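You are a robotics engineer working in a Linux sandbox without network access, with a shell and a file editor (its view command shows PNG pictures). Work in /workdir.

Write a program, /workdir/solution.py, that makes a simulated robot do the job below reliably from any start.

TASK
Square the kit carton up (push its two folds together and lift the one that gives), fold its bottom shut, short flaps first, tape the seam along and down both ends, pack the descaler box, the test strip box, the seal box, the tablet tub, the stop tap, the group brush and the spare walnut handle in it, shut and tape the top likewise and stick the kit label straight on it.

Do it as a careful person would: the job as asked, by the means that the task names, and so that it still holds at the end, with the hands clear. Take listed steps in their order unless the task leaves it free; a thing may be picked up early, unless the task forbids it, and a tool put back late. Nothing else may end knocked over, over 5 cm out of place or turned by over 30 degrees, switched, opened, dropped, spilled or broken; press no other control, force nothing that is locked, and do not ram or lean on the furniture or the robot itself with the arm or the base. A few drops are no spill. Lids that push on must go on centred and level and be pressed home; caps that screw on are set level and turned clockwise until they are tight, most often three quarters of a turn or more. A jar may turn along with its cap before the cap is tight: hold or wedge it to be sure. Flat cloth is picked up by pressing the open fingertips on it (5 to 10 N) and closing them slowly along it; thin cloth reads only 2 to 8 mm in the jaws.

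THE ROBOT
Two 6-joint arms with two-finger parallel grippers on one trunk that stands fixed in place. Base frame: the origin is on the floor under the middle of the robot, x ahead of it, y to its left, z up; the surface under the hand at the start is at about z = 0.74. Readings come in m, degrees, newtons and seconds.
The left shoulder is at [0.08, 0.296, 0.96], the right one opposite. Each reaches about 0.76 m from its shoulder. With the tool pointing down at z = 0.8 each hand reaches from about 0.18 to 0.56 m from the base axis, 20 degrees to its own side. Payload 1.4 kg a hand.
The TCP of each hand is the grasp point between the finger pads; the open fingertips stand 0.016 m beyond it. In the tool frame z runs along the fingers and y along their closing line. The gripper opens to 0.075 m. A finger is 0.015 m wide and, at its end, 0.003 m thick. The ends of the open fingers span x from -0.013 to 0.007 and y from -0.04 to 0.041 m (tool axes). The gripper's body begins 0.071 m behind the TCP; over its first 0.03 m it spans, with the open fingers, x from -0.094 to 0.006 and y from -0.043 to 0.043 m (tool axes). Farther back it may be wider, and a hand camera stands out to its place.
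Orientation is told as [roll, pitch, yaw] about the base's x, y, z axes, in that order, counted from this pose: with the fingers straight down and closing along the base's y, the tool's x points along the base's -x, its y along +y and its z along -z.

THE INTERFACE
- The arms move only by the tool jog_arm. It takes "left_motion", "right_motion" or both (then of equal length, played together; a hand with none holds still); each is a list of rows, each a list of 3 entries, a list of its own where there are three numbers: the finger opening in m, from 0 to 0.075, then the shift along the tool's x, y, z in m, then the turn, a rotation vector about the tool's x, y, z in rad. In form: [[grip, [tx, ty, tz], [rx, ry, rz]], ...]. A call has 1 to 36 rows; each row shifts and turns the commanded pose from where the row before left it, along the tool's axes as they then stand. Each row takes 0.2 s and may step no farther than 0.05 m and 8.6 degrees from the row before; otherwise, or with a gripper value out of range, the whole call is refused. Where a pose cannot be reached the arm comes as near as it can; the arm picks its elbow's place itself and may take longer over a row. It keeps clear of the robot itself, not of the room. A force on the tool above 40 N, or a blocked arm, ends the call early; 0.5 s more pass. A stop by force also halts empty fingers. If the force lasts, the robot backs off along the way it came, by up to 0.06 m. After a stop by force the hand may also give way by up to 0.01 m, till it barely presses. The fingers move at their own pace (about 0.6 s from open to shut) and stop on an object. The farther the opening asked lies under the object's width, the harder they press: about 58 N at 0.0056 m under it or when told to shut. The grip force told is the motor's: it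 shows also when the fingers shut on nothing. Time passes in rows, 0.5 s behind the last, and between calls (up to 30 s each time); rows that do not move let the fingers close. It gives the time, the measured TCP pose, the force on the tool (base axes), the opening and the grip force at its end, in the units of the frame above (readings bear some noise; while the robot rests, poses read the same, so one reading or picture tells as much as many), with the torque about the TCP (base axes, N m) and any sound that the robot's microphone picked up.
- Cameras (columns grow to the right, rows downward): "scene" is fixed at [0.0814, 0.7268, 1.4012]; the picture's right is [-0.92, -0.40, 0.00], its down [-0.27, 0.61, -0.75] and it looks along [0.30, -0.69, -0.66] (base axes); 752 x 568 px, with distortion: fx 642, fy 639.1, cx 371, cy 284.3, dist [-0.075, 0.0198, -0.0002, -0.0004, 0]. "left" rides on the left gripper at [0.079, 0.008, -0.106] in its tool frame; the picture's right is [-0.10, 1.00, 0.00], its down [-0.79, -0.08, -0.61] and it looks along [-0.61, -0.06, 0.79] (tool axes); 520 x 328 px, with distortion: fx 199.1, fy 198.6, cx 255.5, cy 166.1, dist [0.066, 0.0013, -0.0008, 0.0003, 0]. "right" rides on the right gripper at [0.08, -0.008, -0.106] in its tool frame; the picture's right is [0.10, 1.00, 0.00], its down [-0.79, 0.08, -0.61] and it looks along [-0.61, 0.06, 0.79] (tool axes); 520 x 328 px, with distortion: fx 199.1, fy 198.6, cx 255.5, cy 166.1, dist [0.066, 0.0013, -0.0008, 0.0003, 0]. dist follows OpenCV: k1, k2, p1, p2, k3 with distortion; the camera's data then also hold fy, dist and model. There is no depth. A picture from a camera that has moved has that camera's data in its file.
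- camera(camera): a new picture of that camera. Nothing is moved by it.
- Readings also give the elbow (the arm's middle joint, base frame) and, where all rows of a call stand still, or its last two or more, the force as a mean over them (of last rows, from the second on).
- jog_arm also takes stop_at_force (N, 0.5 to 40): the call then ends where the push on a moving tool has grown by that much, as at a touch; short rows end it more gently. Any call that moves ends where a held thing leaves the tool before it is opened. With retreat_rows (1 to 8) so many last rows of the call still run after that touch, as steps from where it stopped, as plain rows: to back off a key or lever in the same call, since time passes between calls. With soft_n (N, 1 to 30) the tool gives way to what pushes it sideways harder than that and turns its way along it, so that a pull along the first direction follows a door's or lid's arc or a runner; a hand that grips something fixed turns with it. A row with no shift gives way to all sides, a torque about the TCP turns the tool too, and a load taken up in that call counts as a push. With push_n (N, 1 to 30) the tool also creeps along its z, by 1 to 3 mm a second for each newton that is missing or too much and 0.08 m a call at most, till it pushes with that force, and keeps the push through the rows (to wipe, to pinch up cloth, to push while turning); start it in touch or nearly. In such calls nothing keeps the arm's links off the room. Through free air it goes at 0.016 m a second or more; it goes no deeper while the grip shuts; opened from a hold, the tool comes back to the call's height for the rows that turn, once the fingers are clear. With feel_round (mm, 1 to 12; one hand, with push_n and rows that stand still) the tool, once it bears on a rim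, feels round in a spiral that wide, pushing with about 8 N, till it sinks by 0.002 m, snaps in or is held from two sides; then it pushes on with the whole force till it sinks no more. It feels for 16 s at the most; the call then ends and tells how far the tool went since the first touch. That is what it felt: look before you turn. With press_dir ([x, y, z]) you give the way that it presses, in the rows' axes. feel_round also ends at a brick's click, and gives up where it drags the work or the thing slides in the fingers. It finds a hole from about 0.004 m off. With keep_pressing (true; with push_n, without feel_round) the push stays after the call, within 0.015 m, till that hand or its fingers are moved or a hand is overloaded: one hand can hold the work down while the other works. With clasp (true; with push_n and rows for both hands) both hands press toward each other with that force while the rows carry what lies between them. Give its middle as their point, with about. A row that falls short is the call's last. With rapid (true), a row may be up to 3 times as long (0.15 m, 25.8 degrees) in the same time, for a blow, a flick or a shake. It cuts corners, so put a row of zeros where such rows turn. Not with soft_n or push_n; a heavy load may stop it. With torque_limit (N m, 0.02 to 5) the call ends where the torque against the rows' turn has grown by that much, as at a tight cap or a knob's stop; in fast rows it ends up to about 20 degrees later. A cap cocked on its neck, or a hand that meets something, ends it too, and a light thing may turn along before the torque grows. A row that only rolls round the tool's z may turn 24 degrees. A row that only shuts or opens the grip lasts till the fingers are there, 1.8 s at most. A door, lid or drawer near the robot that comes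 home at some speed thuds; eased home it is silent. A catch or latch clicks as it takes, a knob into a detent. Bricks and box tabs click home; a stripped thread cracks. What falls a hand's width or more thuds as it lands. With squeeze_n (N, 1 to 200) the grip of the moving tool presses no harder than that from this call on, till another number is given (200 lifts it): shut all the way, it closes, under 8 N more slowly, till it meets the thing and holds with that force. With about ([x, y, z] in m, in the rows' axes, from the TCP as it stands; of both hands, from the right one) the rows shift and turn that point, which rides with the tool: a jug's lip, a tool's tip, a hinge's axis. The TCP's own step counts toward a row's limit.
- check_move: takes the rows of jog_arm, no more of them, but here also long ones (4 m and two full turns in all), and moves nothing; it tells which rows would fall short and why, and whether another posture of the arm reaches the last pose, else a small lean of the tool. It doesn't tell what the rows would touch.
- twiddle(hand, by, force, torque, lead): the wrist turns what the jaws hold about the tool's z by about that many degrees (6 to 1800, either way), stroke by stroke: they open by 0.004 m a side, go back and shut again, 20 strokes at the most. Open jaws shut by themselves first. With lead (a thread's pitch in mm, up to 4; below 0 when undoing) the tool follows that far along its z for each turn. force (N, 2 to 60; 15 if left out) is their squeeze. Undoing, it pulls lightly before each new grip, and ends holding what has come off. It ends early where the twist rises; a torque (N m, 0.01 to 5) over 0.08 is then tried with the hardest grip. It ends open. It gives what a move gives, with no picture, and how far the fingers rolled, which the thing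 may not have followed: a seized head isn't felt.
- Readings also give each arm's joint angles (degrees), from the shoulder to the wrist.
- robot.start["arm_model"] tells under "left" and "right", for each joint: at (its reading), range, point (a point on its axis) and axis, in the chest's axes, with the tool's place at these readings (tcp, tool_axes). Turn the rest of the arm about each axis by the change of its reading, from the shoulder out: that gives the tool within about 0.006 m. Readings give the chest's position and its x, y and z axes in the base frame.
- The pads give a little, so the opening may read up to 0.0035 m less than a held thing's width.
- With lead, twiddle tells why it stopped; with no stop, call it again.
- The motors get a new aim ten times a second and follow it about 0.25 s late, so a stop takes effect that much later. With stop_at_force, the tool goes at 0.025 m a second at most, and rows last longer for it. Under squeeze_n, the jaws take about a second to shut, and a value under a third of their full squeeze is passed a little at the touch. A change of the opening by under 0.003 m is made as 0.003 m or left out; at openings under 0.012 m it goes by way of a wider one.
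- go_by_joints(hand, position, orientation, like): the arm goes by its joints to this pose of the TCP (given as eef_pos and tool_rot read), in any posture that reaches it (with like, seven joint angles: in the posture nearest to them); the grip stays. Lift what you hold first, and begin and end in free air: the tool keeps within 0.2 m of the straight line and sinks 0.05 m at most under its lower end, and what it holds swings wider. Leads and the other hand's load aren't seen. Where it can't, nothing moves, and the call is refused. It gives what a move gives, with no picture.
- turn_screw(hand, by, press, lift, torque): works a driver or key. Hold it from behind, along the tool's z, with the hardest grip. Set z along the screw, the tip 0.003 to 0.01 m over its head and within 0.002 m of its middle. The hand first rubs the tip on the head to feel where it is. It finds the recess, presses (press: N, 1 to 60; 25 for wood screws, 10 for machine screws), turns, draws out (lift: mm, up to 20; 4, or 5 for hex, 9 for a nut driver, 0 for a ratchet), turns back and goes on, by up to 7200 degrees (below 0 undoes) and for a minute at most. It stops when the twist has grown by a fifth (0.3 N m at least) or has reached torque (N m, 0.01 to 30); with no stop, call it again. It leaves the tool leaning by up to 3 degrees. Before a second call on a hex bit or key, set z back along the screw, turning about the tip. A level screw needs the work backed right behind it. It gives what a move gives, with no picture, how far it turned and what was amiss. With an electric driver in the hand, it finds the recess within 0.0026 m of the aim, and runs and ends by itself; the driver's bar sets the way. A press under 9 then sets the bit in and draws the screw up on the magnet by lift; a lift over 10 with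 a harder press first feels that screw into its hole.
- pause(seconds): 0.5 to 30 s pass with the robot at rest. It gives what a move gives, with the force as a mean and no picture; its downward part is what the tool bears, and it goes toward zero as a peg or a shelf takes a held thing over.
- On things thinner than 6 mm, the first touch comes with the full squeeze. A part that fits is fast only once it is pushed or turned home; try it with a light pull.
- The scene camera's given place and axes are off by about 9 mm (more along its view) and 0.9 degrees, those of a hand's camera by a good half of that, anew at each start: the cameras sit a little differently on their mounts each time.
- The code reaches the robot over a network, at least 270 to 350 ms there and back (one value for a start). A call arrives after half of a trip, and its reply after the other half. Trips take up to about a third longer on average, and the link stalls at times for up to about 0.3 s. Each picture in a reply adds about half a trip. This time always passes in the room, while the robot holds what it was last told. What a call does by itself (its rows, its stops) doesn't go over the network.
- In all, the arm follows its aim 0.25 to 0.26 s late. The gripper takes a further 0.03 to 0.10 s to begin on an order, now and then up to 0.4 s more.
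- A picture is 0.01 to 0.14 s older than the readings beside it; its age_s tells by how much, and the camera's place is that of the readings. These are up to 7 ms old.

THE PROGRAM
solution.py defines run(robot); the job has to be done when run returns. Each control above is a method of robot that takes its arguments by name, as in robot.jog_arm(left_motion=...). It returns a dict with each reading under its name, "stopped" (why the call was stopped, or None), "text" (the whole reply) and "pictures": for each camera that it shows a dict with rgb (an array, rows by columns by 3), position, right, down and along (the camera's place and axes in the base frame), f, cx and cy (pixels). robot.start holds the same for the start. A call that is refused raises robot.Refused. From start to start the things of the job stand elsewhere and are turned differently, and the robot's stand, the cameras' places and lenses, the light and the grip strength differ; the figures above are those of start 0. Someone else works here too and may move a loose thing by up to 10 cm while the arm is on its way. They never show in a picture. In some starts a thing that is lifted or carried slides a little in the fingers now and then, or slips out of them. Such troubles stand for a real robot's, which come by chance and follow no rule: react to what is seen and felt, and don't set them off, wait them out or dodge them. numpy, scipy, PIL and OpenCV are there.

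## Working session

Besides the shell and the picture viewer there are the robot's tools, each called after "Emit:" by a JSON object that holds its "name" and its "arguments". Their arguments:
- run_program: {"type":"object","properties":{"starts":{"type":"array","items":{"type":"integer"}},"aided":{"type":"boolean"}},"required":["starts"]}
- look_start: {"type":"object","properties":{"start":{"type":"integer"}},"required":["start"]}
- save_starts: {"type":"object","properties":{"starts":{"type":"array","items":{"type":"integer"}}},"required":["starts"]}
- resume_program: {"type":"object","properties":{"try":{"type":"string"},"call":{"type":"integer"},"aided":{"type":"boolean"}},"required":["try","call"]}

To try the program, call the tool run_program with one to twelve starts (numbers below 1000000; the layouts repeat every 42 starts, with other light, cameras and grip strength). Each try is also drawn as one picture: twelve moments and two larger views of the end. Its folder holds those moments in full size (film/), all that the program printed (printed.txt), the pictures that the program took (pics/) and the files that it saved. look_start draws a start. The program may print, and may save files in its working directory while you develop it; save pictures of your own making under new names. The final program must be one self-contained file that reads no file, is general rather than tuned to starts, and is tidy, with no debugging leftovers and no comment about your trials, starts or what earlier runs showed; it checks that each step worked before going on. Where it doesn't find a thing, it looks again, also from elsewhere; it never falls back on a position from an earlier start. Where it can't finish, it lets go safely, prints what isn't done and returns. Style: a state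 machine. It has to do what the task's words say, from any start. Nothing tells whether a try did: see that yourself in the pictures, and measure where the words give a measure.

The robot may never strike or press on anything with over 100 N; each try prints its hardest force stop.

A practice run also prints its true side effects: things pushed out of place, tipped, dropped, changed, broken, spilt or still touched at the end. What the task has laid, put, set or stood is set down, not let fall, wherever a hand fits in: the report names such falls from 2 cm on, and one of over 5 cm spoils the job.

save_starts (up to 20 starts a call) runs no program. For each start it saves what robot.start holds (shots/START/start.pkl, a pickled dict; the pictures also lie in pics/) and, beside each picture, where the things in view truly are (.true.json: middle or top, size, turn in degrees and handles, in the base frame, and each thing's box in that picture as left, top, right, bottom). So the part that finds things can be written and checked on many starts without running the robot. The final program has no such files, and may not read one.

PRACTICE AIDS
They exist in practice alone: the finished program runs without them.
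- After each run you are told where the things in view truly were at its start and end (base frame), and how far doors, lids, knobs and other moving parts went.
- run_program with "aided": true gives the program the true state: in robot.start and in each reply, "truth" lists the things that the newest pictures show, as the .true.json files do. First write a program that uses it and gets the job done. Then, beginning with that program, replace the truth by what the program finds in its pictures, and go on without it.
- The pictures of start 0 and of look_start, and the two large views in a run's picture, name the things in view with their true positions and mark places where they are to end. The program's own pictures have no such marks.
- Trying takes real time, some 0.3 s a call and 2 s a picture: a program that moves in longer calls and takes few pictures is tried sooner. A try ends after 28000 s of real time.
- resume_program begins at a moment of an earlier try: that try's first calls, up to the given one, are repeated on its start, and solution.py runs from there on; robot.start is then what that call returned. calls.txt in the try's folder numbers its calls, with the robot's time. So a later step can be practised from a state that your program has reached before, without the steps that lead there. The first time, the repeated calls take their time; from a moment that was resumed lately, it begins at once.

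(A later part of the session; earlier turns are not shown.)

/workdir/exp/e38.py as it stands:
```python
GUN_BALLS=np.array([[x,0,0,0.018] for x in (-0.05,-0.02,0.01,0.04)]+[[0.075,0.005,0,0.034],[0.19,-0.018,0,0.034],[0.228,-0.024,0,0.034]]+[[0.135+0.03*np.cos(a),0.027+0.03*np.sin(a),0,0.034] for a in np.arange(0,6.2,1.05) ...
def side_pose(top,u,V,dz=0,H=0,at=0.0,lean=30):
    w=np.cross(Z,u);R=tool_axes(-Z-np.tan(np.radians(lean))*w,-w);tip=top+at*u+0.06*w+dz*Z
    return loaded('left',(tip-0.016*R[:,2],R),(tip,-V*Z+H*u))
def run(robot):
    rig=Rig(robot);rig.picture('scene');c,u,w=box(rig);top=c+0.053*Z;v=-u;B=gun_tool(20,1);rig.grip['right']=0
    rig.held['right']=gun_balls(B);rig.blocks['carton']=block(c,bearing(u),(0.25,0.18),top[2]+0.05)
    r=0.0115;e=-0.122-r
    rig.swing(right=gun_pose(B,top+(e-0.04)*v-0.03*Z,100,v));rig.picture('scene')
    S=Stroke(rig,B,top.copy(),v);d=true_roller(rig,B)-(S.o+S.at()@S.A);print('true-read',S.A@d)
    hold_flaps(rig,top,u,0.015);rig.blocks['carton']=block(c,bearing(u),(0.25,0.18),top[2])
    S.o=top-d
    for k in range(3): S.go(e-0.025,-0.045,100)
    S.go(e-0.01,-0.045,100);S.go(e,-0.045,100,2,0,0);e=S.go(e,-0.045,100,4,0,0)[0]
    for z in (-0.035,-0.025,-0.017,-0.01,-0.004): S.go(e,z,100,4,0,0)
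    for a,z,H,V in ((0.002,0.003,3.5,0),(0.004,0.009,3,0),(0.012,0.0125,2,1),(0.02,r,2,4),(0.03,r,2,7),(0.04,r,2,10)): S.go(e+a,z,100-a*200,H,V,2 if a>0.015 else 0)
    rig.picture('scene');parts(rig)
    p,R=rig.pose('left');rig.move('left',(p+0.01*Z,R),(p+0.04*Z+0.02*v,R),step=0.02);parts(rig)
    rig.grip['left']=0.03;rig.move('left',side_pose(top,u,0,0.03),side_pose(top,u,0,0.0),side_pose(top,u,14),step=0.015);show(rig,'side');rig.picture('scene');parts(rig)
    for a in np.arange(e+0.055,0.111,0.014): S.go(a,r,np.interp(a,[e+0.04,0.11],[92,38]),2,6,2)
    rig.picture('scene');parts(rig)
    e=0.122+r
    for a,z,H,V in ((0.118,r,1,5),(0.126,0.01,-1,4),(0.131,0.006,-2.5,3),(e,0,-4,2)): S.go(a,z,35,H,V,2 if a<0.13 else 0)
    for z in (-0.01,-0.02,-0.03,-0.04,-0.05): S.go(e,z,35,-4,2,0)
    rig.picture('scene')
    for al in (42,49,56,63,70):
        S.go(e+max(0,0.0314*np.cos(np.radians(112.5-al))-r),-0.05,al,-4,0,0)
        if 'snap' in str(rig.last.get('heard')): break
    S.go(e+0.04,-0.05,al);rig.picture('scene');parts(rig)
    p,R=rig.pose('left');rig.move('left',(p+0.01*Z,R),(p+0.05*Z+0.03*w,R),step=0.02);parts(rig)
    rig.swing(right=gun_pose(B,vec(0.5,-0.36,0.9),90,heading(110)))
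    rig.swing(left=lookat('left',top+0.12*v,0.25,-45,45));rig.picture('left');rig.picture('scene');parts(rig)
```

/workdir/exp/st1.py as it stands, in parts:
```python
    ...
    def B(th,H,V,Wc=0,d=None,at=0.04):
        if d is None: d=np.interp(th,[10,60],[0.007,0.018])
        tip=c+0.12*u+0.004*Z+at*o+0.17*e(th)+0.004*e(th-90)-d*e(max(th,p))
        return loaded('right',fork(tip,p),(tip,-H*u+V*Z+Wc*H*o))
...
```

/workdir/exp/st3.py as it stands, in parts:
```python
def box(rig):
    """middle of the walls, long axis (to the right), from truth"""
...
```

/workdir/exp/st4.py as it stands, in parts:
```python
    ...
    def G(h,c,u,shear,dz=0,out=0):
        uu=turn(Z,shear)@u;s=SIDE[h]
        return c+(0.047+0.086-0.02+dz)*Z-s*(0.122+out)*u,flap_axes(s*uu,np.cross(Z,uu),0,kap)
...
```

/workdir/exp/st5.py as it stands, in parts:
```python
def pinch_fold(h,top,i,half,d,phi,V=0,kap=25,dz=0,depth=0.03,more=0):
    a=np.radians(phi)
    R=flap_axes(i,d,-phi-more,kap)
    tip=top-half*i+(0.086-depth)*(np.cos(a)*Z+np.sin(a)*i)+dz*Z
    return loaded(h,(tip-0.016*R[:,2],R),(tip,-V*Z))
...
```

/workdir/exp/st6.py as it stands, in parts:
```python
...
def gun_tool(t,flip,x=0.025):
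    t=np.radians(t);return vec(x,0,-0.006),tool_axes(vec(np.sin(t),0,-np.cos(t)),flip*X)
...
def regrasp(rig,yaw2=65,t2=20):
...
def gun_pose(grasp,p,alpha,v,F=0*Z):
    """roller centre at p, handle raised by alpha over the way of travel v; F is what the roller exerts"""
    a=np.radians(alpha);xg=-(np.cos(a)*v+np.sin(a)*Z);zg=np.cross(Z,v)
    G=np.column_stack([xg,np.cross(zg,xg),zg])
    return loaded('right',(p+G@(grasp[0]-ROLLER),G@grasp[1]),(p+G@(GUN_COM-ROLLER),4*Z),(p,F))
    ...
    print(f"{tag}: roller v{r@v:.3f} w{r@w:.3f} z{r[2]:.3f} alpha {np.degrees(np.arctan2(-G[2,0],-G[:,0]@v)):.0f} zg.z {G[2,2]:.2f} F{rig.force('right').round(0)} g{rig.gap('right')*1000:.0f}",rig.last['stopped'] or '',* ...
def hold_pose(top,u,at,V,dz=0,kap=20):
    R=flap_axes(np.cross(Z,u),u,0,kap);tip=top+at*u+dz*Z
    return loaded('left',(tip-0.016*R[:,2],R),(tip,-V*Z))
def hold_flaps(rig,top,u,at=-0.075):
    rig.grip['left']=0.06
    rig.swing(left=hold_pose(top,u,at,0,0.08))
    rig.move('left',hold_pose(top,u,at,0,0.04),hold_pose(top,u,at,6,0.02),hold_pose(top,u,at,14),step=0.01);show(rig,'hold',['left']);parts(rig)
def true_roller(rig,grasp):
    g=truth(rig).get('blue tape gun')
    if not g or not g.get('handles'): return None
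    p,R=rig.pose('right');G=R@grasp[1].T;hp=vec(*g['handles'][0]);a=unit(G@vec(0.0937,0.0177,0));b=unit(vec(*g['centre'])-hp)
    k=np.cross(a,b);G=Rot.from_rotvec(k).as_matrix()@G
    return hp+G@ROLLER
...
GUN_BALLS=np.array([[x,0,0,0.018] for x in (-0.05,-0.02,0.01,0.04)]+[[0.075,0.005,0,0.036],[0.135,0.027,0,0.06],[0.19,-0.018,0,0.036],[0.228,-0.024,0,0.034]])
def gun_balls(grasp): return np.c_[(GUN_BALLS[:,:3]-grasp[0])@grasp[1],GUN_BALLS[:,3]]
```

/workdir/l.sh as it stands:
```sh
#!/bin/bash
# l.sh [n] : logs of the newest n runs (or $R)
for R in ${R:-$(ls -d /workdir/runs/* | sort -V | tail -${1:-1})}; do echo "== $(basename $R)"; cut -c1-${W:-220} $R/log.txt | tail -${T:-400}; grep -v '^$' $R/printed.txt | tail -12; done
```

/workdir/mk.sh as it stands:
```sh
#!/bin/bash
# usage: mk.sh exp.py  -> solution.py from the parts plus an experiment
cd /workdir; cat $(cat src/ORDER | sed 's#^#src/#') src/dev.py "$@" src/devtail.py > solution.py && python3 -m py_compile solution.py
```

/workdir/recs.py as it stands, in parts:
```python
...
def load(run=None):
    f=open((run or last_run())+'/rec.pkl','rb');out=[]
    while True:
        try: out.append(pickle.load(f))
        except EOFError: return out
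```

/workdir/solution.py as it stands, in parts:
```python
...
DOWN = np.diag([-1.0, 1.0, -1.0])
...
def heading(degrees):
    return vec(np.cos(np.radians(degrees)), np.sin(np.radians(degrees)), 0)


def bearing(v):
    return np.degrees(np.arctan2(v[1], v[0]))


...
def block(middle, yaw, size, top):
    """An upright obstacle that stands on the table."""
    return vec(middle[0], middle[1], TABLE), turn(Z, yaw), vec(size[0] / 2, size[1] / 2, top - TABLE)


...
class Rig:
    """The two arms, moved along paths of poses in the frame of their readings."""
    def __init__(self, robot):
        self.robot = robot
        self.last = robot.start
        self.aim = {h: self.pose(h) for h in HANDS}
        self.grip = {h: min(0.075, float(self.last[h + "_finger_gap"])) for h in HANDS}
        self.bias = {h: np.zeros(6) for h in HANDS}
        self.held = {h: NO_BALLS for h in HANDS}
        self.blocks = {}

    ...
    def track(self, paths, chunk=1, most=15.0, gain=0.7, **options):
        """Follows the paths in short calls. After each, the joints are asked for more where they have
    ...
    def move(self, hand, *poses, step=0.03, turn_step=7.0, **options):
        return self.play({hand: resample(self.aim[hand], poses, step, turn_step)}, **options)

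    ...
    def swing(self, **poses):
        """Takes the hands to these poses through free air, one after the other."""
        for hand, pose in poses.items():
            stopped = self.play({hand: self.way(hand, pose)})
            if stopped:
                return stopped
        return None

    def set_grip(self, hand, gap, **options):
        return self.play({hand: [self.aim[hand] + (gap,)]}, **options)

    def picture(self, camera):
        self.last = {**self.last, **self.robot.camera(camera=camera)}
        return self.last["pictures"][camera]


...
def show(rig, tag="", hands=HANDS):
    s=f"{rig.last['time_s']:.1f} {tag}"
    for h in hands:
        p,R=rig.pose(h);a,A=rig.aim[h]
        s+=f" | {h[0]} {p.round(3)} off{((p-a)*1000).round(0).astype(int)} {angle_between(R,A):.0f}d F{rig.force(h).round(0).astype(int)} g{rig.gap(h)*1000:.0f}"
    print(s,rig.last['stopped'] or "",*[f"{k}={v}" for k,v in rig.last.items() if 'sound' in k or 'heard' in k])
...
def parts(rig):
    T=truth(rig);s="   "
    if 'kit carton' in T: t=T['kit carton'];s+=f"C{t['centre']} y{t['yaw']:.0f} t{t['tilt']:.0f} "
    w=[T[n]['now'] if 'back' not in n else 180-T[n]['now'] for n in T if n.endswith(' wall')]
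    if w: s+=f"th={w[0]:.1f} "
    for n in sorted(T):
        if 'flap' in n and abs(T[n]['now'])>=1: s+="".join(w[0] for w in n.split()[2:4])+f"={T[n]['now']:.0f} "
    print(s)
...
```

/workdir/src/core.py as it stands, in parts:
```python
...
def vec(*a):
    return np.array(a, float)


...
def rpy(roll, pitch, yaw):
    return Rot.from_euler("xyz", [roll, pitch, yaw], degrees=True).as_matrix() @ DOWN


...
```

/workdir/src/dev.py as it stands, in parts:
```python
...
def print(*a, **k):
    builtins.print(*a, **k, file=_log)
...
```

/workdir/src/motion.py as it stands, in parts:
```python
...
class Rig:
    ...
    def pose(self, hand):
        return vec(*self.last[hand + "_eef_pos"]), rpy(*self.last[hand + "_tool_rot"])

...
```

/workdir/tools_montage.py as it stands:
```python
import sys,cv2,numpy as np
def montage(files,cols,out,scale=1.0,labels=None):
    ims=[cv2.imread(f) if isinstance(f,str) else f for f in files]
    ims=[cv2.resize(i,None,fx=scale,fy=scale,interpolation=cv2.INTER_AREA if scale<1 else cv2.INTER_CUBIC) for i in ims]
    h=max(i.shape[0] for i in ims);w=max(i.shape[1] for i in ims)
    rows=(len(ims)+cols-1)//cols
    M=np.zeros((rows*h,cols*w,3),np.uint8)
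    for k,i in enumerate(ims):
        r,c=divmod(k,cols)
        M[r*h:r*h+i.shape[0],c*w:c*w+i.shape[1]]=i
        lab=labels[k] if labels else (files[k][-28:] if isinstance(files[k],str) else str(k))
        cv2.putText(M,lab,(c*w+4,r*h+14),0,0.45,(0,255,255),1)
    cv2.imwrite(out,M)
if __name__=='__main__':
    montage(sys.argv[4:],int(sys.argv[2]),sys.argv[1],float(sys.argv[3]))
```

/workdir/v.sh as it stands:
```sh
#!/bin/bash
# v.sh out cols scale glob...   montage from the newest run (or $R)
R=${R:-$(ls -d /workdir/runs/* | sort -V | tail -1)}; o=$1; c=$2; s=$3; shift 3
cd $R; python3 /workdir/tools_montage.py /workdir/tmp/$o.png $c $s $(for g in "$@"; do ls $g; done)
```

View /workdir/tmp/a.png

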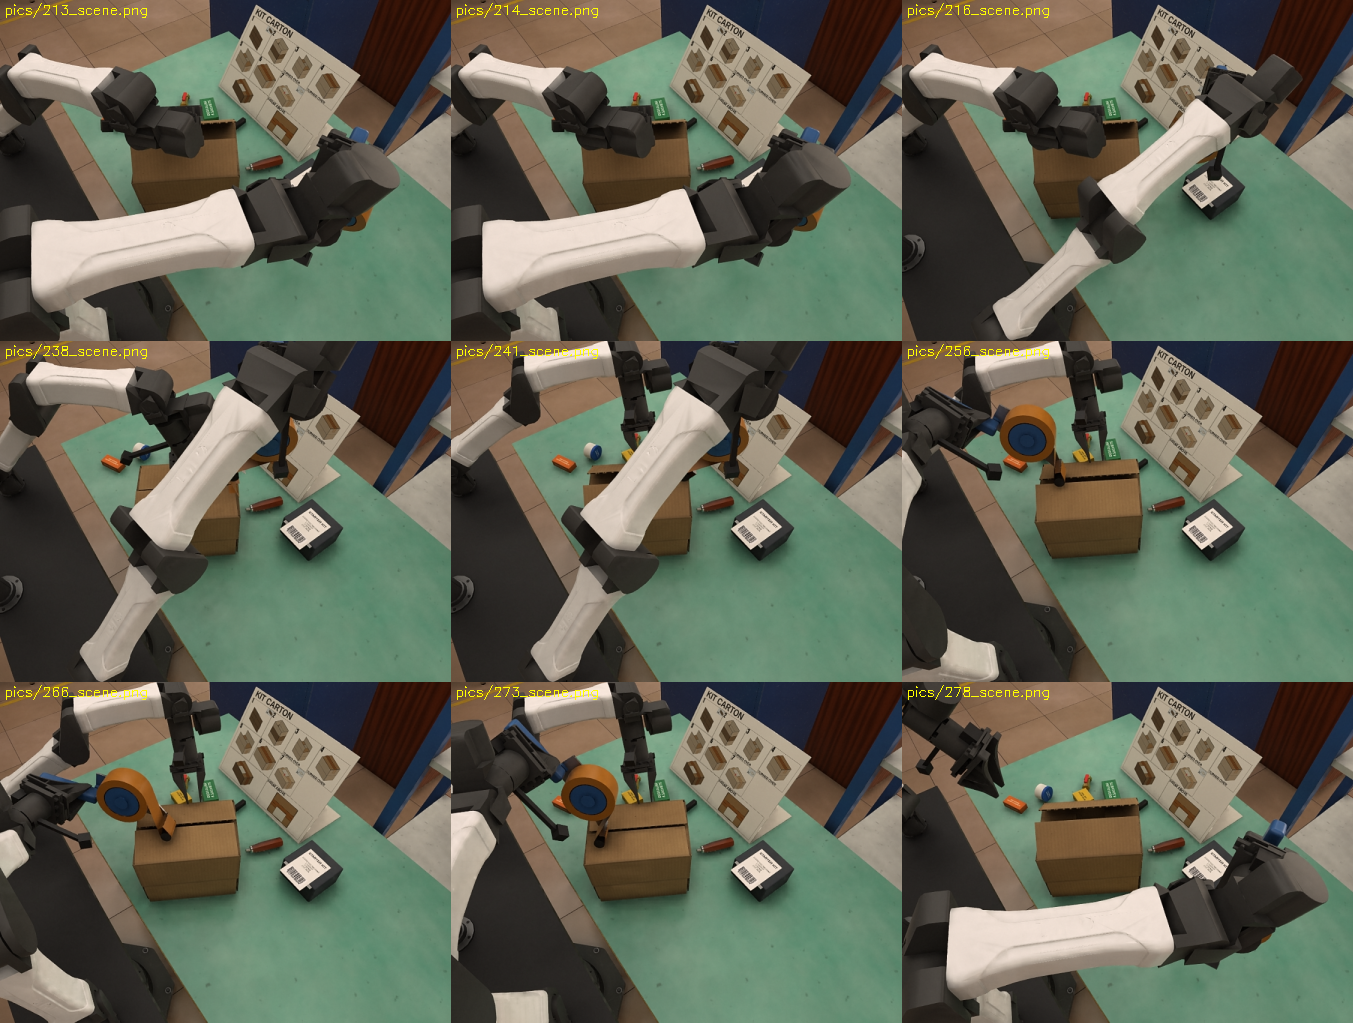

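```bash
cd /workdir; ls runs/064*/pics | tail -30; sed -n 165,175p runs/064*/calls.txt; cat runs/064*/pics/17[01]*scene.true.json | python3 -c "
import sys,json
s=sys.stdin.read();print([t for t in json.loads(s) if 'gun' in t['name']] if s else None)"
```

```text
213_scene.json
213_scene.png
214_scene.json
214_scene.png
216_scene.json
216_scene.png
238_scene.json
238_scene.png
241_scene.json
241_scene.png
256_scene.json
256_scene.png
266_scene.json
266_scene.png
273_scene.json
273_scene.png
277_left.json
277_left.png
278_scene.json
278_scene.png
165 310.8 s jog_arm
166 312.3 s jog_arm
167 312.7 s camera
168 313.3 s camera
169 316.5 s jog_arm
170 316.9 s camera
171 319.6 s jog_arm
172 323.8 s jog_arm
173 325.4 s jog_arm
174 327.4 s jog_arm
175 329.1 s jog_arm
Nonecat: 'runs/064*/pics/17[01]*scene.true.json': No such file or directory
```

```bash
cd /workdir; cat > tmp/g.py <<'E'
import pickle,sys
exec(open('src/core.py').read());exec(open('exp/st6.py').read().split('def flat_gun')[0])
np.set_printoptions(suppress=True,linewidth=200,precision=3)
f=open(sys.argv[1]+'/rec.pkl','rb');B=gun_tool(20,1);k=0
while True:
    try: r=pickle.load(f)
    except EOFError: break
    k+=1
    g=[t for t in r['truth'] if 'gun' in t['name']]
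    if not g or k%int(sys.argv[2]): continue
    g=g[0];p=vec(*r['right_eef_pos']);G=rpy(*r['right_tool_rot'])@B[1].T
    loc=lambda x:G.T@(vec(*x)-p)+B[0]
    print(k,loc(g['centre']),[loc(h) for h in g.get('handles',[])],g.get('yaw'),g.get('tilt'),g['size'])
E
python3 tmp/g.py runs/064_start14 4;python3 tmp/g.py runs/063_start14 4; python3 tmp/g.py runs/062_start14 8
```

```text
4 [ 0.097  0.025 -0.005] [array([ 0.003,  0.01 , -0.005])] 150.0 88 [0.307, 0.125, 0.058]
8 [ 0.099  0.026 -0.004] [array([ 0.005,  0.012, -0.004])] 141.0 90 [0.307, 0.125, 0.058]
12 [ 0.102  0.025 -0.001] [array([ 0.008,  0.01 , -0.002])] 142.0 90 [0.307, 0.125, 0.058]
16 [ 0.104  0.026 -0.001] [array([ 0.01 ,  0.01 , -0.002])] 142.0 90 [0.307, 0.125, 0.058]
20 [ 0.103  0.023 -0.004] [array([ 0.009,  0.01 , -0.005])] 143.0 91 [0.307, 0.125, 0.058]
24 [ 0.098  0.026 -0.005] [array([ 0.004,  0.011, -0.006])] -165.0 85 [0.307, 0.125, 0.058]
28 [ 0.104  0.024 -0.001] [array([ 0.011,  0.005, -0.01 ])] -61.0 78 [0.307, 0.125, 0.058]
32 [ 0.108  0.02  -0.001] [array([ 0.016, -0.002, -0.012])] -48.0 76 [0.307, 0.125, 0.058]
36 [ 0.106  0.015 -0.004] [array([ 0.016, -0.011, -0.014])] -36.0 80 [0.307, 0.125, 0.058]
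40 [ 0.103  0.014 -0.009] [array([ 0.013, -0.014, -0.017])] -41.0 80 [0.307, 0.125, 0.058]
44 [ 0.099  0.013 -0.008] [array([ 0.009, -0.016, -0.02 ])] -46.0 80 [0.307, 0.125, 0.058]
48 [0.104 0.02  0.003] [array([ 0.016, -0.007, -0.017])] -53.0 80 [0.307, 0.125, 0.058]
52 [0.096 0.015 0.002] [array([ 0.005,  0.   , -0.023])] -164.0 77 [0.307, 0.125, 0.058]
4 [ 0.103  0.016 -0.011] [array([ 0.009,  0.001, -0.013])] 19.0 95 [0.307, 0.125, 0.058]
8 [ 0.103  0.017 -0.011] [array([ 0.01 ,  0.002, -0.013])] 19.0 95 [0.307, 0.125, 0.058]
12 [ 0.103  0.017 -0.011] [array([ 0.009,  0.002, -0.013])] 20.0 95 [0.307, 0.125, 0.058]
16 [ 0.103  0.017 -0.011] [array([ 0.009,  0.002, -0.013])] 20.0 95 [0.307, 0.125, 0.058]
8 [ 0.099  0.032 -0.007] [array([ 0.005,  0.014, -0.009])] 113.0 93 [0.307, 0.125, 0.058]
16 [ 0.1    0.028 -0.007] [array([ 0.006,  0.012, -0.009])] 150.0 88 [0.307, 0.125, 0.058]
24 [ 0.105  0.03  -0.007] [array([ 0.013,  0.007, -0.01 ])] -71.0 82 [0.307, 0.125, 0.058]
32 [ 0.105  0.022 -0.019] [array([ 0.015, -0.007, -0.016])] -41.0 89 [0.307, 0.125, 0.058]
40 [ 0.102  0.017 -0.03 ] [array([ 0.013, -0.012, -0.014])] -39.0 95 [0.307, 0.125, 0.058]
48 [ 0.102  0.017 -0.03 ] [array([ 0.013, -0.012, -0.014])] -39.0 95 [0.307, 0.125, 0.058]
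```

```bash
cd /workdir; cat > dry.py <<'E'
"""dry.py runs/NNN : runs solution.py against a stub that starts at that run's last state and moves as told (reach warnings only)"""
import sys,pickle,os,numpy as np
f=open(sys.argv[1]+'/rec.pkl','rb');R=[]
while True:
    try: R.append(pickle.load(f))
    except EOFError: break
last=R[int(sys.argv[2]) if len(sys.argv)>2 else -1];T={}
for r in R[:R.index(last)+1] if len(sys.argv)>2 else R: T.update({t['name']:t for t in r.get('truth',[])})
src=open('solution.py').read();os.makedirs('tmp/dry_start14',exist_ok=True);os.chdir('tmp/dry_start14')
S={};exec(src,S)
class Stub:
    Refused=RuntimeError
    def __init__(s): s.start=s.st=dict(last,text='',stopped=None,truth=list(T.values()));s.n=0
    def jog_arm(s,**k):
        st=s.st=dict(s.st);s.n+=1
        for h in S['HANDS']:
            p=np.array(st[h+'_eef_pos']);R=S['rpy'](*st[h+'_tool_rot'])
            for g,t,r in k.get(h+'_motion',[]): p=p+R@t;R=R@S['Rot'].from_rotvec(r).as_matrix();st[h+'_finger_gap']=g
            st[h+'_eef_pos']=p;st[h+'_tool_rot']=S['euler'](R)
        return st
    def pause(s,**k): return s.st
    def camera(s,camera): return dict(s.st,pictures={camera:None})
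r=Stub();S['run'](r);S['_log'].flush()
L=open('log.txt').read().split('\n');print(r.n,'calls');print('\n'.join(l[:200] for l in L if '!!' in l or 'Error' in l or 'File' in l or 'Trouble' in l))
E
cat > exp/e39.py <<'E'
def drag(rig,goal,az):
    rig.picture('scene');c,u,w=box(rig);top=c+0.051*Z
    rig.blocks['carton']=block(c,bearing(u),(0.25,0.18),top[2]+0.05)
    P=lambda top,u,*a,**k:pinch_fold('left',top,-np.cross(Z,u),0.087,u,*a,**k)
    rig.grip['left']=0.03
    rig.swing(left=P(top,u,45,depth=-0.02))
    rig.track({'left':[P(top,u,47,depth=d) for d in (-0.02,-0.01,0.01,0.025)]})
    rig.set_grip('left',0,squeeze_n=200);show(rig,'pinch');parts(rig)
    goal=vec(*goal,top[2]);a0=bearing(u)
    rig.track({'left':[P(top+k*(goal-top),heading(a0+k*(az-180-a0)),47,depth=0.025) for k in list(np.linspace(0,1,10))+[1,1]]},chunk=2);show(rig,'moved');parts(rig)
    rig.set_grip('left',0.03);rig.move('left',P(goal,heading(az-180),47,depth=-0.015));rig.picture('scene');parts(rig)
    rig.blocks['carton']=block(goal,az,(0.25,0.18),top[2]+0.05)
def run(robot):
    rig=Rig(robot);rig.picture('scene');c,u,w=box(rig);rig.blocks['carton']=block(c,bearing(u),(0.25,0.18),0.98)
    B=regrasp(rig,65,5);rig.held['right']=gun_balls(B)
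    rig.swing(right=gun_pose(B,vec(0.48,-0.33,0.9),90,heading(120)));rig.picture('right')
    drag(rig,(0.42,-0.01),149)
    rig.swing(left=(vec(0.35,0.25,1.0),DOWN));rig.picture('scene');print(true_roller(rig,B))
E
python3 - <<'E'
s=open('/workdir/exp/st6.py').read()
i=s.index('GUN_BALLS=');j=s.index('def gun_balls')
s=s[:i]+open('/workdir/exp/e38.py').read().split('def run')[0]+s[j:]
open('/workdir/exp/st6.py','w').write(s)
E
./mk.sh exp/st1.py exp/st3.py exp/st4.py exp/st5.py exp/st6.py exp/e39.py; python3 dry.py runs/057_start14 2>&1 | tail
```

```text
1 calls
  File "<string>", line 743, in run
  File "<string>", line 735, in run
  File "<string>", line 666, in regrasp
  File "<string>", line 569, in find_gun
  File "<string>", line 399, in swing
  File "<string>", line 449, in _rplay
TypeError: dict() got multiple values for keyword argument 'aim'
```

```bash
cd /workdir; sed -i "s/s.start=s.st=dict(last,text=''/s.start=s.st=dict({k:v for k,v in last.items() if k not in('aim','opt')},text=''/" dry.py; sed -i "s/^for r in R\[.*/for r in R: T.update({t['name']:t for t in r.get('truth',[])})\nT.setdefault('blue tape gun',dict(name='blue tape gun',yaw=10,handles=[[0.35,-0.45,0.77]],centre=[0.44,-0.43,0.77]))/" dry.py; python3 dry.py runs/057_start14 2>&1 | tail
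```

```text
29 calls
!! reach right 7 8 -20.9 [ 0.375 -0.446  0.764] [-31.2022  26.4977 128.4682  21.268   86.7088 138.9061]
!! reach right 2 9 -20.9 [ 0.395 -0.45   0.778] [-31.2022  25.393  127.7012  18.7522  84.3043 138.9259]
```

Emit:
{"name": "resume_program", "arguments": {"try": "runs/057_start14", "call": 128, "aided": true}}

```text
start 14: the program ran to its end; ended at 312 s after 36 calls; force stops 0; side effects: wk carton back bottom is still touched; wk gun is still touched; picture: runs/065_start14/film.png
truly, at the start (base frame, m): kit carton middle [0.415, -0.025, 0.742], turned -90.0 degrees; descaler box middle [0.626, 0.173, 0.757], turned 66.0 degrees; kit carton inside top [0.37, -0.025, 0.828], turned -90.0 degrees; test strip box middle [0.344, 0.323, 0.751], turned -66.0 degrees; seal box middle [0.538, 0.19, 0.753], turned -97.0 degrees; tablet tub middle [0.43, 0.33, 0.759], turned 130.0 degrees; stop tap middle [0.59, 0.268, 0.758], turned 49.0 degrees; group brush middle [0.644, 0.07, 0.755], turned -170.0 degrees; spare walnut handle middle [0.637, -0.099, 0.754], turned 162.0 degrees; kit label middle [0.645, -0.25, 0.815], turned -90.0 degrees; kit carton back bottom flap middle [0.321, -0.195, 0.752], turned to 0.0 degrees (shut 90.0, open 0.0); kit carton front bottom flap middle [0.321, -0.025, 0.742], turned to 0.0 degrees (shut 90.0, open 0.0); kit carton left bottom flap middle [0.325, 0.01, 0.749], turned to 0.0 degrees (shut 90.0, open 0.0); kit carton right bottom flap middle [0.325, -0.23, 0.745], turned to -0.0 degrees (shut 90.0, open 0.0); kit carton back wall middle [0.415, -0.195, 0.752], turned to 178.0 degrees (shut 90.0, open 0.0); kit carton left wall middle [0.415, 0.01, 0.749], turned to 2.0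 degrees (shut 90.0, open 0.0)
truly, at the end (base frame, m): kit carton middle [0.362, 0.096, 0.876], turned -36.0 degrees; descaler box middle [0.626, 0.173, 0.757], turned 66.0 degrees; kit carton inside top [0.414, 0.167, 0.921], turned -36.0 degrees; seal box middle [0.543, 0.225, 0.753], turned -109.0 degrees; stop tap middle [0.59, 0.268, 0.758], turned 49.0 degrees; group brush middle [0.651, 0.094, 0.755], turned 167.0 degrees; spare walnut handle middle [0.637, -0.099, 0.754], turned 162.0 degrees; kit label middle [0.645, -0.25, 0.815], turned -90.0 degrees; blue tape gun middle [0.518, -0.372, 1.032], turned 146.0 degrees; kit carton left bottom flap middle [0.351, 0.21, 0.92], turned to 94.4 degrees (shut 90.0, open 0.0); kit carton back bottom flap middle [0.452, 0.21, 0.959], turned to 42.3 degrees (shut 90.0, open 0.0); kit carton left wall middle [0.318, 0.237, 0.876], turned to 87.9 degrees (shut 90.0, open 0.0); kit carton front bottom flap middle [0.382, 0.124, 0.954], turned to 51.0 degrees (shut 90.0, open 0.0); kit carton back wall middle [0.469, 0.233, 0.876], turned to 92.1 degrees (shut 90.0, open 0.0); kit carton right bottom flap middle [0.481, 0.119, 0.919], turned to 95.9 degrees (shut 90.0, open 0.0); kit carton left top flap middle [0.318, 0.236, 0.787], turned to 0.8 degrees (shut 90.0, open 0.0)
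truly, parts that move: kit carton back bottom flap turns from 90 (shut) to 0 (open) degrees: 0 at the start, 0 to 49.8 on the way, 42.3 at the end; kit carton front bottom flap turns from 90 (shut) to 0 (open) degrees: 0 at the start, 0 to 61.7 on the way, 51 at the end; kit carton left bottom flap turns from 90 (shut) to 0 (open) degrees: 0 at the start, 0 to 94.6 on the way, 94.4 at the end; kit carton right bottom flap turns from 90 (shut) to 0 (open) degrees: -0 at the start, -0 to 96.3 on the way, 95.9 at the end; kit carton back wall turns from 90 (shut) to 0 (open) degrees: 178 at the start, 92.1 to 178 on the way, 92.1 at the end; kit carton left wall turns from 90 (shut) to 0 (open) degrees: 2 at the start, 2 to 87.9 on the way, 87.9 at the end; kit carton right wall turns from 90 (shut) to 0 (open) degrees: 87.7 at the start, 87.7 to 87.7 on the way, 87.7 at the end; kit carton front top flap turns from 90 (shut) to 0 (open) degrees: 0.4 at the start, 0.4 to 0.4 on the way, 0.4 at the end
```

```bash
cd /workdir; ./l.sh; tail -1 runs/065*/calls.txt; sed -i 's/B=gun_tool(20,1);k=0/B=gun_tool(int(sys.argv[3]),1);k=0/' tmp/g.py; python3 tmp/g.py runs/065_start14 3 5 | tail -5
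```

```text
== 065_start14
258.6 grip | r [ 0.374 -0.472  0.765] off[-1 -6  2] 1d F[0 0 1] g22 
265.9 set | r [ 0.358 -0.452  0.761] off[-3 -7 -2] 2d F[ 0  0 -1] g22 
{'name': 'blue tape gun', 'centre': [0.373, -0.372, 0.769], 'size': [0.307, 0.125, 0.058], 'yaw': 67.0, 'tilt': 0, 'foot_top_z': [0.74, 0.798], 'handles': [[0.352, -0.465, 0.769]]}
278.6 grip | r [ 0.363 -0.446  0.766] off[ 1 -4  3] 1d F[-1  0  1] g22 
297.3 pinch | l [0.386 0.023 0.98 ] off[1 0 1] 1d F[0 0 1] g3 | r [ 0.501 -0.358  1.109] off[ -2  -2 -30] 7d F[ 1  0 -4] g22 
   C[0.302, -0.062, 0.876] y-48 t90 th=87.7 bb=47 fb=51 lb=95 rb=96 
305.1 moved | l [0.431 0.022 0.978] off[-1  1  4] 1d F[-2  2  0] g3 | r [ 0.501 -0.358  1.109] off[ -3  -2 -30] 7d F[ 2  0 -3] g22 
   C[0.379, -0.087, 0.876] y-30 t90 th=87.7 bb=46 fb=51 lb=95 rb=96 
   C[0.375, -0.096, 0.876] y-29 t90 th=87.7 bb=46 fb=51 lb=95 rb=96 
[ 0.4891 -0.3243  0.8924]
164 312.0 s camera
15 [ 0.101  0.021 -0.013] [array([ 0.007,  0.007, -0.014])] 146.0 89 [0.307, 0.125, 0.058]
18 [ 0.101  0.021 -0.014] [array([ 0.007,  0.006, -0.015])] 146.0 89 [0.307, 0.125, 0.058]
21 [ 0.101  0.021 -0.014] [array([ 0.007,  0.006, -0.015])] 146.0 89 [0.307, 0.125, 0.058]
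24 [ 0.101  0.021 -0.014] [array([ 0.007,  0.006, -0.015])] 146.0 89 [0.307, 0.125, 0.058]
27 [ 0.102  0.021 -0.014] [array([ 0.007,  0.006, -0.015])] 146.0 89 [0.307, 0.125, 0.058]
```

```bash
cd /workdir; tail -6 runs/065*/calls.txt; python3 - <<'E'
s=open('/workdir/exp/e38.py').read()
s=s[s.index('def run'):]
s=s.replace("B=gun_tool(20,1)","B=gun_tool(5,1)")
s=s.replace("    rig.swing(right=gun_pose(B,top+(e-0.04)*v-0.03*Z,100,v));rig.picture('scene')\n","    p,R=rig.pose('left');rig.move('left',(p-0.02*R[:,2]+0.03*v,R),(p-0.02*R[:,2]+0.06*v+0.02*Z,R));parts(rig)\n    rig.swing(right=gun_pose(B,top+(e-0.04)*v-0.03*Z,100,v));rig.picture('right');rig.last=robot.pause(seconds=1)\n")
s=s.replace("    rig.swing(left=lookat","    rig.move('left',(p+0.07*Z+0.1*v,R))\n    rig.swing(left=lookat").replace("(p+0.05*Z+0.03*w,R)","(p+0.04*Z+0.02*v,R)").replace("hold_flaps(rig,top,u,0.015)","hold_flaps(rig,top,u,0.005)")
open('/workdir/exp/e40.py','w').write(s)
s=open('/workdir/exp/st6.py').read()
s=s.replace("def hold_pose(top,u,at,V,dz=0,kap=20)","def hold_pose(top,u,at,V,dz=0,kap=28)").replace("at=0.0,lean=30","at=-0.02,lean=30").replace("*w,-w);tip","*w+0.25*u,-w);tip")
open('/workdir/exp/st6.py','w').write(s)
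E
sed -i "s/^last=R\[.*/last=R[int(sys.argv[2]) if len(sys.argv)>2 else -1];T={};R=R[:[r is last for r in R].index(True)+1]/" dry.py
./mk.sh exp/st1.py exp/st3.py exp/st4.py exp/st5.py exp/st6.py exp/e40.py; python3 dry.py runs/065_start14 -2 2>&1 | tail -30
```

```text
159 305.1 s jog_arm
160 306.3 s jog_arm
161 307.6 s jog_arm
162 308.0 s camera
163 311.6 s jog_arm
164 312.0 s camera
53 calls
!! reach right 1 3 -50.0 [0.265 0.344 1.126] None
!! reach right 0 3 -50.0 [0.254 0.354 1.122] None
!! reach right 0 2 -50.0 [0.231 0.37  1.118] None
!! reach right 0 2 -50.0 [0.22  0.373 1.114] None
!! reach right 0 2 -50.0 [0.216 0.373 1.107] None
!! reach right 0 2 -50.0 [0.215 0.373 1.097] None
!! reach right 0 2 -50.0 [0.216 0.375 1.087] None
!! reach right 0 2 -50.0 [0.217 0.376 1.077] None
!! reach right 0 1 -50.0 [0.218 0.38  1.063] None
!! reach right 0 3 -50.0 [0.223 0.373 1.068] None
!! reach right 1 2 -50.0 [0.248 0.356 1.095] None
```

```bash
cd /workdir; sed -i "s/^for r in R: T.update/for r in R[-1:]: T.update/" dry.py; python3 dry.py runs/065_start14 -2 2>&1 | tail -30; head -12 tmp/dry_start14/log.txt
```

```text
56 calls
!! reach right 9 24 -50.0 [ 0.679 -0.024  1.126] None
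!! reach right 0 5 -50.0 [0.706 0.103 1.106] None
!! reach right 0 5 -50.0 [0.706 0.092 1.113] None
!! reach right 0 5 -50.0 [0.702 0.088 1.115] None
!! reach right 0 4 -50.0 [0.694 0.095 1.117] None
!! reach right 0 4 -50.0 [0.689 0.099 1.118] None
!! reach right 0 4 -50.0 [0.689 0.098 1.12 ] None
!! reach right 0 4 -50.0 [0.689 0.097 1.129] None
!! reach right 0 4 -50.0 [0.687 0.096 1.138] None
!! reach right 0 4 -50.0 [0.686 0.094 1.145] None
!! reach right 0 5 -50.0 [0.684 0.092 1.151] None
!! reach right 0 5 -50.0 [0.683 0.092 1.157] None
!! reach right 0 5 -50.0 [0.68  0.094 1.164] None
!! reach right 0 5 -50.0 [0.675 0.096 1.17 ] None
!! reach right 0 4 -50.0 [0.666 0.105 1.176] None
!! reach right 0 4 -50.0 [0.656 0.113 1.176] None
!! reach right 0 4 -50.0 [0.643 0.123 1.176] None
!! reach right 0 3 -50.0 [0.627 0.138 1.178] None
!! reach right 0 3 -50.0 [0.606 0.156 1.18 ] None
!! reach right 0 3 -50.0 [0.586 0.174 1.181] None
!! reach right 0 3 -50.0 [0.565 0.192 1.182] None
!! reach right 0 3 -50.0 [0.544 0.21  1.181] None
!! reach right 0 3 -50.0 [0.523 0.227 1.18 ] None
!! reach right 0 3 -50.0 [0.501 0.244 1.178] None
!! reach right 1 3 -50.0 [0.473 0.266 1.174] None
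!! reach right 2 3 -50.0 [0.444 0.287 1.168] None
!! reach right 0 1 -6.1 [0.404 0.322 1.127] [ 63.6053  60.7324  17.9088  19.3459  92.6002 -33.7579]
   C[0.375, -0.096, 0.876] y-29 t90 th=87.7 bb=46 fb=51 lb=95 rb=96 
true-read [-0.0104  0.2818 -0.0315]
307.6 hold | l [0.38  0.011 0.886] off[0 0 0] 0d F[ 1 -3  1] g60 
   C[0.375, -0.096, 0.876] y-29 t90 th=87.7 bb=46 fb=51 lb=95 rb=96 
!! reach right 9 24 -50.0 [ 0.679 -0.024  1.126] None
  want -158,-45 a100 H0 V0 at [-156  -30  -55] a92 off [-1 18  6]   0.375 -0.096 0.876
!! reach right 0 5 -50.0 [0.706 0.103 1.106] None
  want -158,-45 a100 H0 V0 at [-160  -17  -48] a93 off [-1 28  8]   0.375 -0.096 0.876
!! reach right 0 5 -50.0 [0.706 0.092 1.113] None
  want -158,-45 a100 H0 V0 at [-160   -9  -46] a94 off [ 0 33  8]   0.375 -0.096 0.876
!! reach right 0 5 -50.0 [0.702 0.088 1.115] None
  want -144,-45 a100 H0 V0 at [-145   -4  -44] a95 off [ 1 36  8]   0.375 -0.096 0.876
```

```bash
cd /workdir; sed -i "s/;print('true-read',S.A@d)/;print('true-read',S.A@d);d=d*(np.linalg.norm(d)<0.05)/" exp/e40.py; ./mk.sh exp/st1.py exp/st3.py exp/st4.py exp/st5.py exp/st6.py exp/e40.py; python3 dry.py runs/065_start14 -2 2>&1 | tail -30
```

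```text
52 calls
```

Emit:
{"name": "resume_program", "arguments": {"try": "runs/065_start14", "call": 162, "aided": true}}

```text
start 14: the program ran to its end; ended at 413 s after 66 calls; force stops 0; side effects: wk gun is still touched; picture: runs/066_start14/film.png
truly, at the start (base frame, m): kit carton middle [0.415, -0.025, 0.742], turned -90.0 degrees; descaler box middle [0.626, 0.173, 0.757], turned 66.0 degrees; kit carton inside top [0.37, -0.025, 0.828], turned -90.0 degrees; test strip box middle [0.344, 0.323, 0.751], turned -66.0 degrees; seal box middle [0.538, 0.19, 0.753], turned -97.0 degrees; tablet tub middle [0.43, 0.33, 0.759], turned 130.0 degrees; stop tap middle [0.59, 0.268, 0.758], turned 49.0 degrees; group brush middle [0.644, 0.07, 0.755], turned -170.0 degrees; spare walnut handle middle [0.637, -0.099, 0.754], turned 162.0 degrees; kit label middle [0.645, -0.25, 0.815], turned -90.0 degrees; kit carton back bottom flap middle [0.321, -0.195, 0.752], turned to 0.0 degrees (shut 90.0, open 0.0); kit carton front bottom flap middle [0.321, -0.025, 0.742], turned to 0.0 degrees (shut 90.0, open 0.0); kit carton left bottom flap middle [0.325, 0.01, 0.749], turned to 0.0 degrees (shut 90.0, open 0.0); kit carton right bottom flap middle [0.325, -0.23, 0.745], turned to -0.0 degrees (shut 90.0, open 0.0); kit carton back wall middle [0.415, -0.195, 0.752], turned to 178.0 degrees (shut 90.0, open 0.0); kit carton left wall middle [0.415, 0.01, 0.749], turned to 2.0 degrees (shut 90.0, open 0.0)
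truly, at the end (base frame, m): kit carton middle [0.375, -0.095, 0.876], turned -29.0 degrees; descaler box middle [0.626, 0.173, 0.757], turned 66.0 degrees; kit carton inside top [0.417, -0.02, 0.921], turned -29.0 degrees; test strip box middle [0.344, 0.323, 0.751], turned -66.0 degrees; seal box middle [0.54, 0.21, 0.753], turned -94.0 degrees; tablet tub middle [0.442, 0.302, 0.766], turned -177.0 degrees; stop tap middle [0.59, 0.268, 0.758], turned 49.0 degrees; group brush middle [0.644, 0.07, 0.755], turned -170.0 degrees; spare walnut handle middle [0.637, -0.099, 0.754], turned 162.0 degrees; kit label middle [0.645, -0.25, 0.815], turned -90.0 degrees; blue tape gun middle [0.55, -0.399, 1.059], turned 12.0 degrees; kit carton left bottom flap middle [0.351, 0.016, 0.92], turned to 94.7 degrees (shut 90.0, open 0.0); kit carton left wall middle [0.314, 0.039, 0.876], turned to 87.7 degrees (shut 90.0, open 0.0); kit carton back bottom flap middle [0.444, 0.015, 0.927], turned to 90.4 degrees (shut 90.0, open 0.0); kit carton front bottom flap middle [0.396, -0.058, 0.927], turned to 89.9 degrees (shut 90.0, open 0.0); kit carton back wall middle [0.466, 0.053, 0.876], turned to 92.3 degrees (shut 90.0, open 0.0)
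truly, parts that move: kit carton back bottom flap turns from 90 (shut) to 0 (open) degrees: 0 at the start, 0 to 90.5 on the way, 90.4 at the end; kit carton front bottom flap turns from 90 (shut) to 0 (open) degrees: 0 at the start, 0 to 90 on the way, 89.9 at the end; kit carton left bottom flap turns from 90 (shut) to 0 (open) degrees: 0 at the start, 0 to 94.7 on the way, 94.7 at the end; kit carton right bottom flap turns from 90 (shut) to 0 (open) degrees: -0 at the start, -0 to 96.3 on the way, 96.2 at the end; kit carton back wall turns from 90 (shut) to 0 (open) degrees: 178 at the start, 92.3 to 178 on the way, 92.3 at the end; kit carton left wall turns from 90 (shut) to 0 (open) degrees: 2 at the start, 2 to 87.7 on the way, 87.7 at the end; kit carton right wall turns from 90 (shut) to 0 (open) degrees: 87.7 at the start, 87.7 to 87.7 on the way, 87.7 at the end; kit carton front top flap turns from 90 (shut) to 0 (open) degrees: 0.4 at the start, 0.4 to 0.4 on the way, 0.4 at the end
```

```bash
cd /workdir; ./l.sh; ./v.sh a 3 0.6 'pics/2[0-9][0-9]_*.png'
```

```text
== 066_start14
   C[0.375, -0.096, 0.876] y-29 t90 th=87.7 bb=46 fb=51 lb=95 rb=96 
true-read [-0.007  -0.0051 -0.0061]
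322.6 hold | l [ 0.415 -0.022  0.949] off[ 33 -31  64] 15d F[ 1 -2 19] g59 
   C[0.375, -0.095, 0.876] y-29 t90 th=87.7 bb=90 fb=90 lb=95 rb=96 
  want -158,-45 a100 H0 V0 at [-176    1  -30] a95 off [10 -1 -9]   0.375 -0.095 0.876
  want -158,-45 a100 H0 V0 at [-166    0  -38] a95 off [ 15  -1 -13]   0.375 -0.095 0.876
  want -158,-45 a100 H0 V0 at [-162    0  -42] a95 off [ 17  -1 -15]   0.375 -0.095 0.876
  want -144,-45 a100 H0 V0 at [-146    1  -46] a94 off [ 19  -2 -14]   0.375 -0.095 0.876
  want -134,-45 a100 H2 V0 at [-132    2  -46] a95 off [  9  -3 -13]   0.375 -0.095 0.876
  want -134,-45 a100 H4 V0 at [-131    1  -43] a96 off [  5  -4 -14]   0.375 -0.095 0.876
  want -131,-35 a100 H4 V0 at [-131    1  -35] a96 off [  2  -5 -14]   0.375 -0.095 0.876
  want -131,-25 a100 H4 V0 at [-131    1  -25] a96 off [  1  -5 -15]   0.375 -0.095 0.876
  want -131,-17 a100 H4 V0 at [-131    1  -17] a97 off [  1  -6 -14]   0.375 -0.095 0.876
  want -131,-10 a100 H4 V0 at [-130    1  -11] a97 off [  0  -7 -14]   0.375 -0.095 0.876
  want -131,-4 a100 H4 V0 at [-131    1   -4] a97 off [  0  -8 -14]   0.375 -0.095 0.876
  want -129,3 a100 H4 V0 at [-128   -2    3] a97 off [  0  -6 -14]   0.375 -0.095 0.876
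  want -127,9 a99 H3 V0 at [-123   -3   10] a96 off [  0  -4 -14]   0.375 -0.095 0.876
  want -119,12 a98 H2 V1 at [-109   -1   12] a95 off [  0  -4 -14]   0.375 -0.095 0.876
  want -111,12 a96 H2 V4 at [-98   4  11] a94 off [-7 -6 -7]  rip 0.375 -0.095 0.876
  want -101,12 a94 H2 V7 at [-97   3  11] a93 off [-9 -8 -3]   0.375 -0.095 0.876
  want -91,12 a92 H2 V10 at [-94   4  10] a90 off [ -7 -10  -2]  rip 0.375 -0.094 0.876
   C[0.375, -0.094, 0.876] y-29 t90 th=87.7 bb=90 fb=90 lb=95 rb=96 
   C[0.375, -0.094, 0.876] y-29 t90 th=87.7 bb=90 fb=90 lb=95 rb=96 
351.9 side | l [0.431 0.049 0.944] off[  9 -28  63] 13d F[ 0  0 17] g29 | r [ 0.528 -0.074  1.154] off[ 0  0 51] 11d F[ 1 -1  6] g22 
   C[0.375, -0.095, 0.876] y-29 t90 th=87.7 bb=90 fb=90 lb=95 rb=96 
  want -76,12 a88 H2 V6 at [-74  -2  13] a86 off [-9 -9 -1]   0.375 -0.095 0.876
  want -62,12 a84 H2 V6 at [-66  -2  14] a82 off [-6 -8  0]  rip 0.375 -0.095 0.876
  want -48,12 a80 H2 V6 at [-52  -3  15] a77 off [-3 -6  0]   0.375 -0.095 0.876
  want -34,12 a77 H2 V6 at [-40  -5  16] a72 off [ 1 -3  0]  rip 0.375 -0.095 0.876
  want -20,12 a73 H2 V6 at [-24  -3  17] a68 off [ 4 -1  0]  rip 0.375 -0.095 0.876
  want -6,12 a69 H2 V6 at [-10  -3  17] a64 off [6 1 0]   0.375 -0.095 0.876
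  want 8,12 a65 H2 V6 at [ 5 -3 17] a60 off [8 3 0]  rip 0.375 -0.095 0.876
  want 22,12 a62 H2 V6 at [21 -2 16] a56 off [9 4 0]  rip 0.375 -0.095 0.876
  want 36,12 a58 H2 V6 at [34 -1 15] a52 off [10  4  0]   0.375 -0.095 0.876
  want 50,12 a54 H2 V6 at [53 -1 13] a49 off [9 4 0]  rip 0.375 -0.095 0.876
  want 64,12 a50 H2 V6 at [63  0 11] a45 off [10  5  0]  rip 0.375 -0.095 0.876
  want 78,12 a47 H2 V6 at [78  0  9] a41 off [10  4  0]   0.375 -0.095 0.876
  want 92,12 a43 H2 V6 at [93  0  7] a38 off [9 4 0]  rip 0.375 -0.095 0.876
  want 106,12 a39 H2 V6 at [106   1   5] a34 off [10  4  0]  rip 0.375 -0.095 0.876
   C[0.375, -0.095, 0.876] y-29 t90 th=87.7 bb=90 fb=90 lb=94 rb=96 
  want 118,12 a35 H1 V5 at [112   3   4] a29 off [13  2  0]   0.375 -0.095 0.876
  want 126,10 a35 H-1 V4 at [111   9   4] a26 off [22 -4  0]   0.375 -0.095 0.876
  want 131,6 a35 H-2 V3 at [112  12   3] a24 off [ 11 -11   2]   0.375 -0.095 0.876
  want 134,0 a35 H-4 V2 at [94 12  4] a23 off [  6 -18  -1]   0.375 -0.095 0.876
  want 134,-10 a35 H-4 V2 at [83  5  3] a22 off [  3 -21  -9]  rip 0.375 -0.095 0.876
  want 134,-20 a35 H-4 V2 at [76  0  1] a21 off [  1 -21 -21]   0.375 -0.095 0.876
  want 134,-30 a35 H-4 V2 at [69 -4 -2] a19 off [  1 -19 -38]  rip 0.375 -0.095 0.876
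  want 134,-40 a35 H-4 V2 at [63 -9 -8] a17 off [  0 -13 -40]   0.375 -0.095 0.876
  want 134,-50 a35 H-4 V2 at [ 63  -9 -12] a16 off [  0  -8 -40]   0.375 -0.095 0.876
  want 134,-50 a42 H-4 V0 at [ 58 -12  -9] a22 off [  0   0 -40]   0.375 -0.095 0.876
  want 136,-50 a49 H-4 V0 at [ 58 -16  -5] a30 off [  0  10 -40]   0.375 -0.095 0.876
  want 139,-50 a56 H-4 V0 at [ 60 -19  -1] a38 off [  0  21 -40]   0.375 -0.096 0.876
  want 142,-50 a63 H-4 V0 at [ 59 -18   5] a45 off [  0  31 -40]   0.375 -0.096 0.876
  want 145,-50 a70 H-4 V0 at [ 57 -16  11] a52 off [  0  40 -40]   0.375 -0.096 0.876
  want 174,-50 a70 H0 V0 at [129 -26  12] a59 off [ 27  40 -40]   0.375 -0.096 0.876
   C[0.375, -0.096, 0.876] y-29 t90 th=87.7 bb=90 fb=90 lb=94 rb=96 
   C[0.375, -0.095, 0.876] y-29 t90 th=87.7 bb=90 fb=90 lb=94 rb=96 
   C[0.375, -0.095, 0.876] y-29 t90 th=87.7 bb=90 fb=90 lb=95 
```

```bash
cd /workdir; python3 crop.py a 3 1.4 0.42 -0.02 0.93 0.22 '2[0-9][0-9]_scene' '2[0-9][0-9]_left' 2>&1 | tail -3; cat crop.py; grep -n "" runs/066*/calls.txt | sed -n 196,206p
```

```text
import sys,cv2,glob,os,json,numpy as np
from tools_montage import montage
# crop.py out cols scale x y z halfwidth_m glob...   crop round a world point in each picture
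out,cols,scale=sys.argv[1],int(sys.argv[2]),float(sys.argv[3]);P=np.array(list(map(float,sys.argv[4:7])));hw=float(sys.argv[7])
R=os.environ.get('R') or sorted(glob.glob('/workdir/runs/*'),key=lambda s:int(os.path.basename(s).split('_')[0]))[-1]
ims=[];labs=[]
for g in sys.argv[8:]:
  for f in sorted(glob.glob(R+'/pics/'+g+'.png'),key=lambda s:int(os.path.basename(s).split('_')[0])):
    if os.path.basename(f).startswith('000'): continue
    c=json.load(open(f[:-4]+'.json'));im=cv2.imread(f)
    d=P-c['position'];z=d@c['along'];x=int(c['cx']+c['f']*(d@c['right'])/z);y=int(c['cy']+c['f']*(d@c['down'])/z);r=max(20,min(260,int(abs(c['f']*hw/z))))
    x=int(np.clip(x,0,im.shape[1]));y=int(np.clip(y,0,im.shape[0]))
    B=cv2.copyMakeBorder(im,300,300,300,300,0)[300+y-r*3//4:300+y+r*3//4,300+x-r:300+x+r]
    if 'scene' not in f and c['down'][2]>0: B=cv2.rotate(B,cv2.ROTATE_180)
    ims.append(cv2.resize(B,(400,300),interpolation=cv2.INTER_CUBIC));labs.append(os.path.basename(f)[:-4])
montage(ims,cols,'/workdir/tmp/'+out+'.png',scale,labs)
196:196 362.1 s jog_arm
197:197 363.6 s jog_arm
198:198 365.1 s jog_arm
199:199 366.7 s jog_arm
200:200 368.3 s jog_arm
201:201 369.9 s jog_arm
202:202 371.3 s jog_arm
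203:203 372.8 s jog_arm
204:204 374.3 s jog_arm
205:205 374.6 s camera
206:206 376.1 s jog_arm
```

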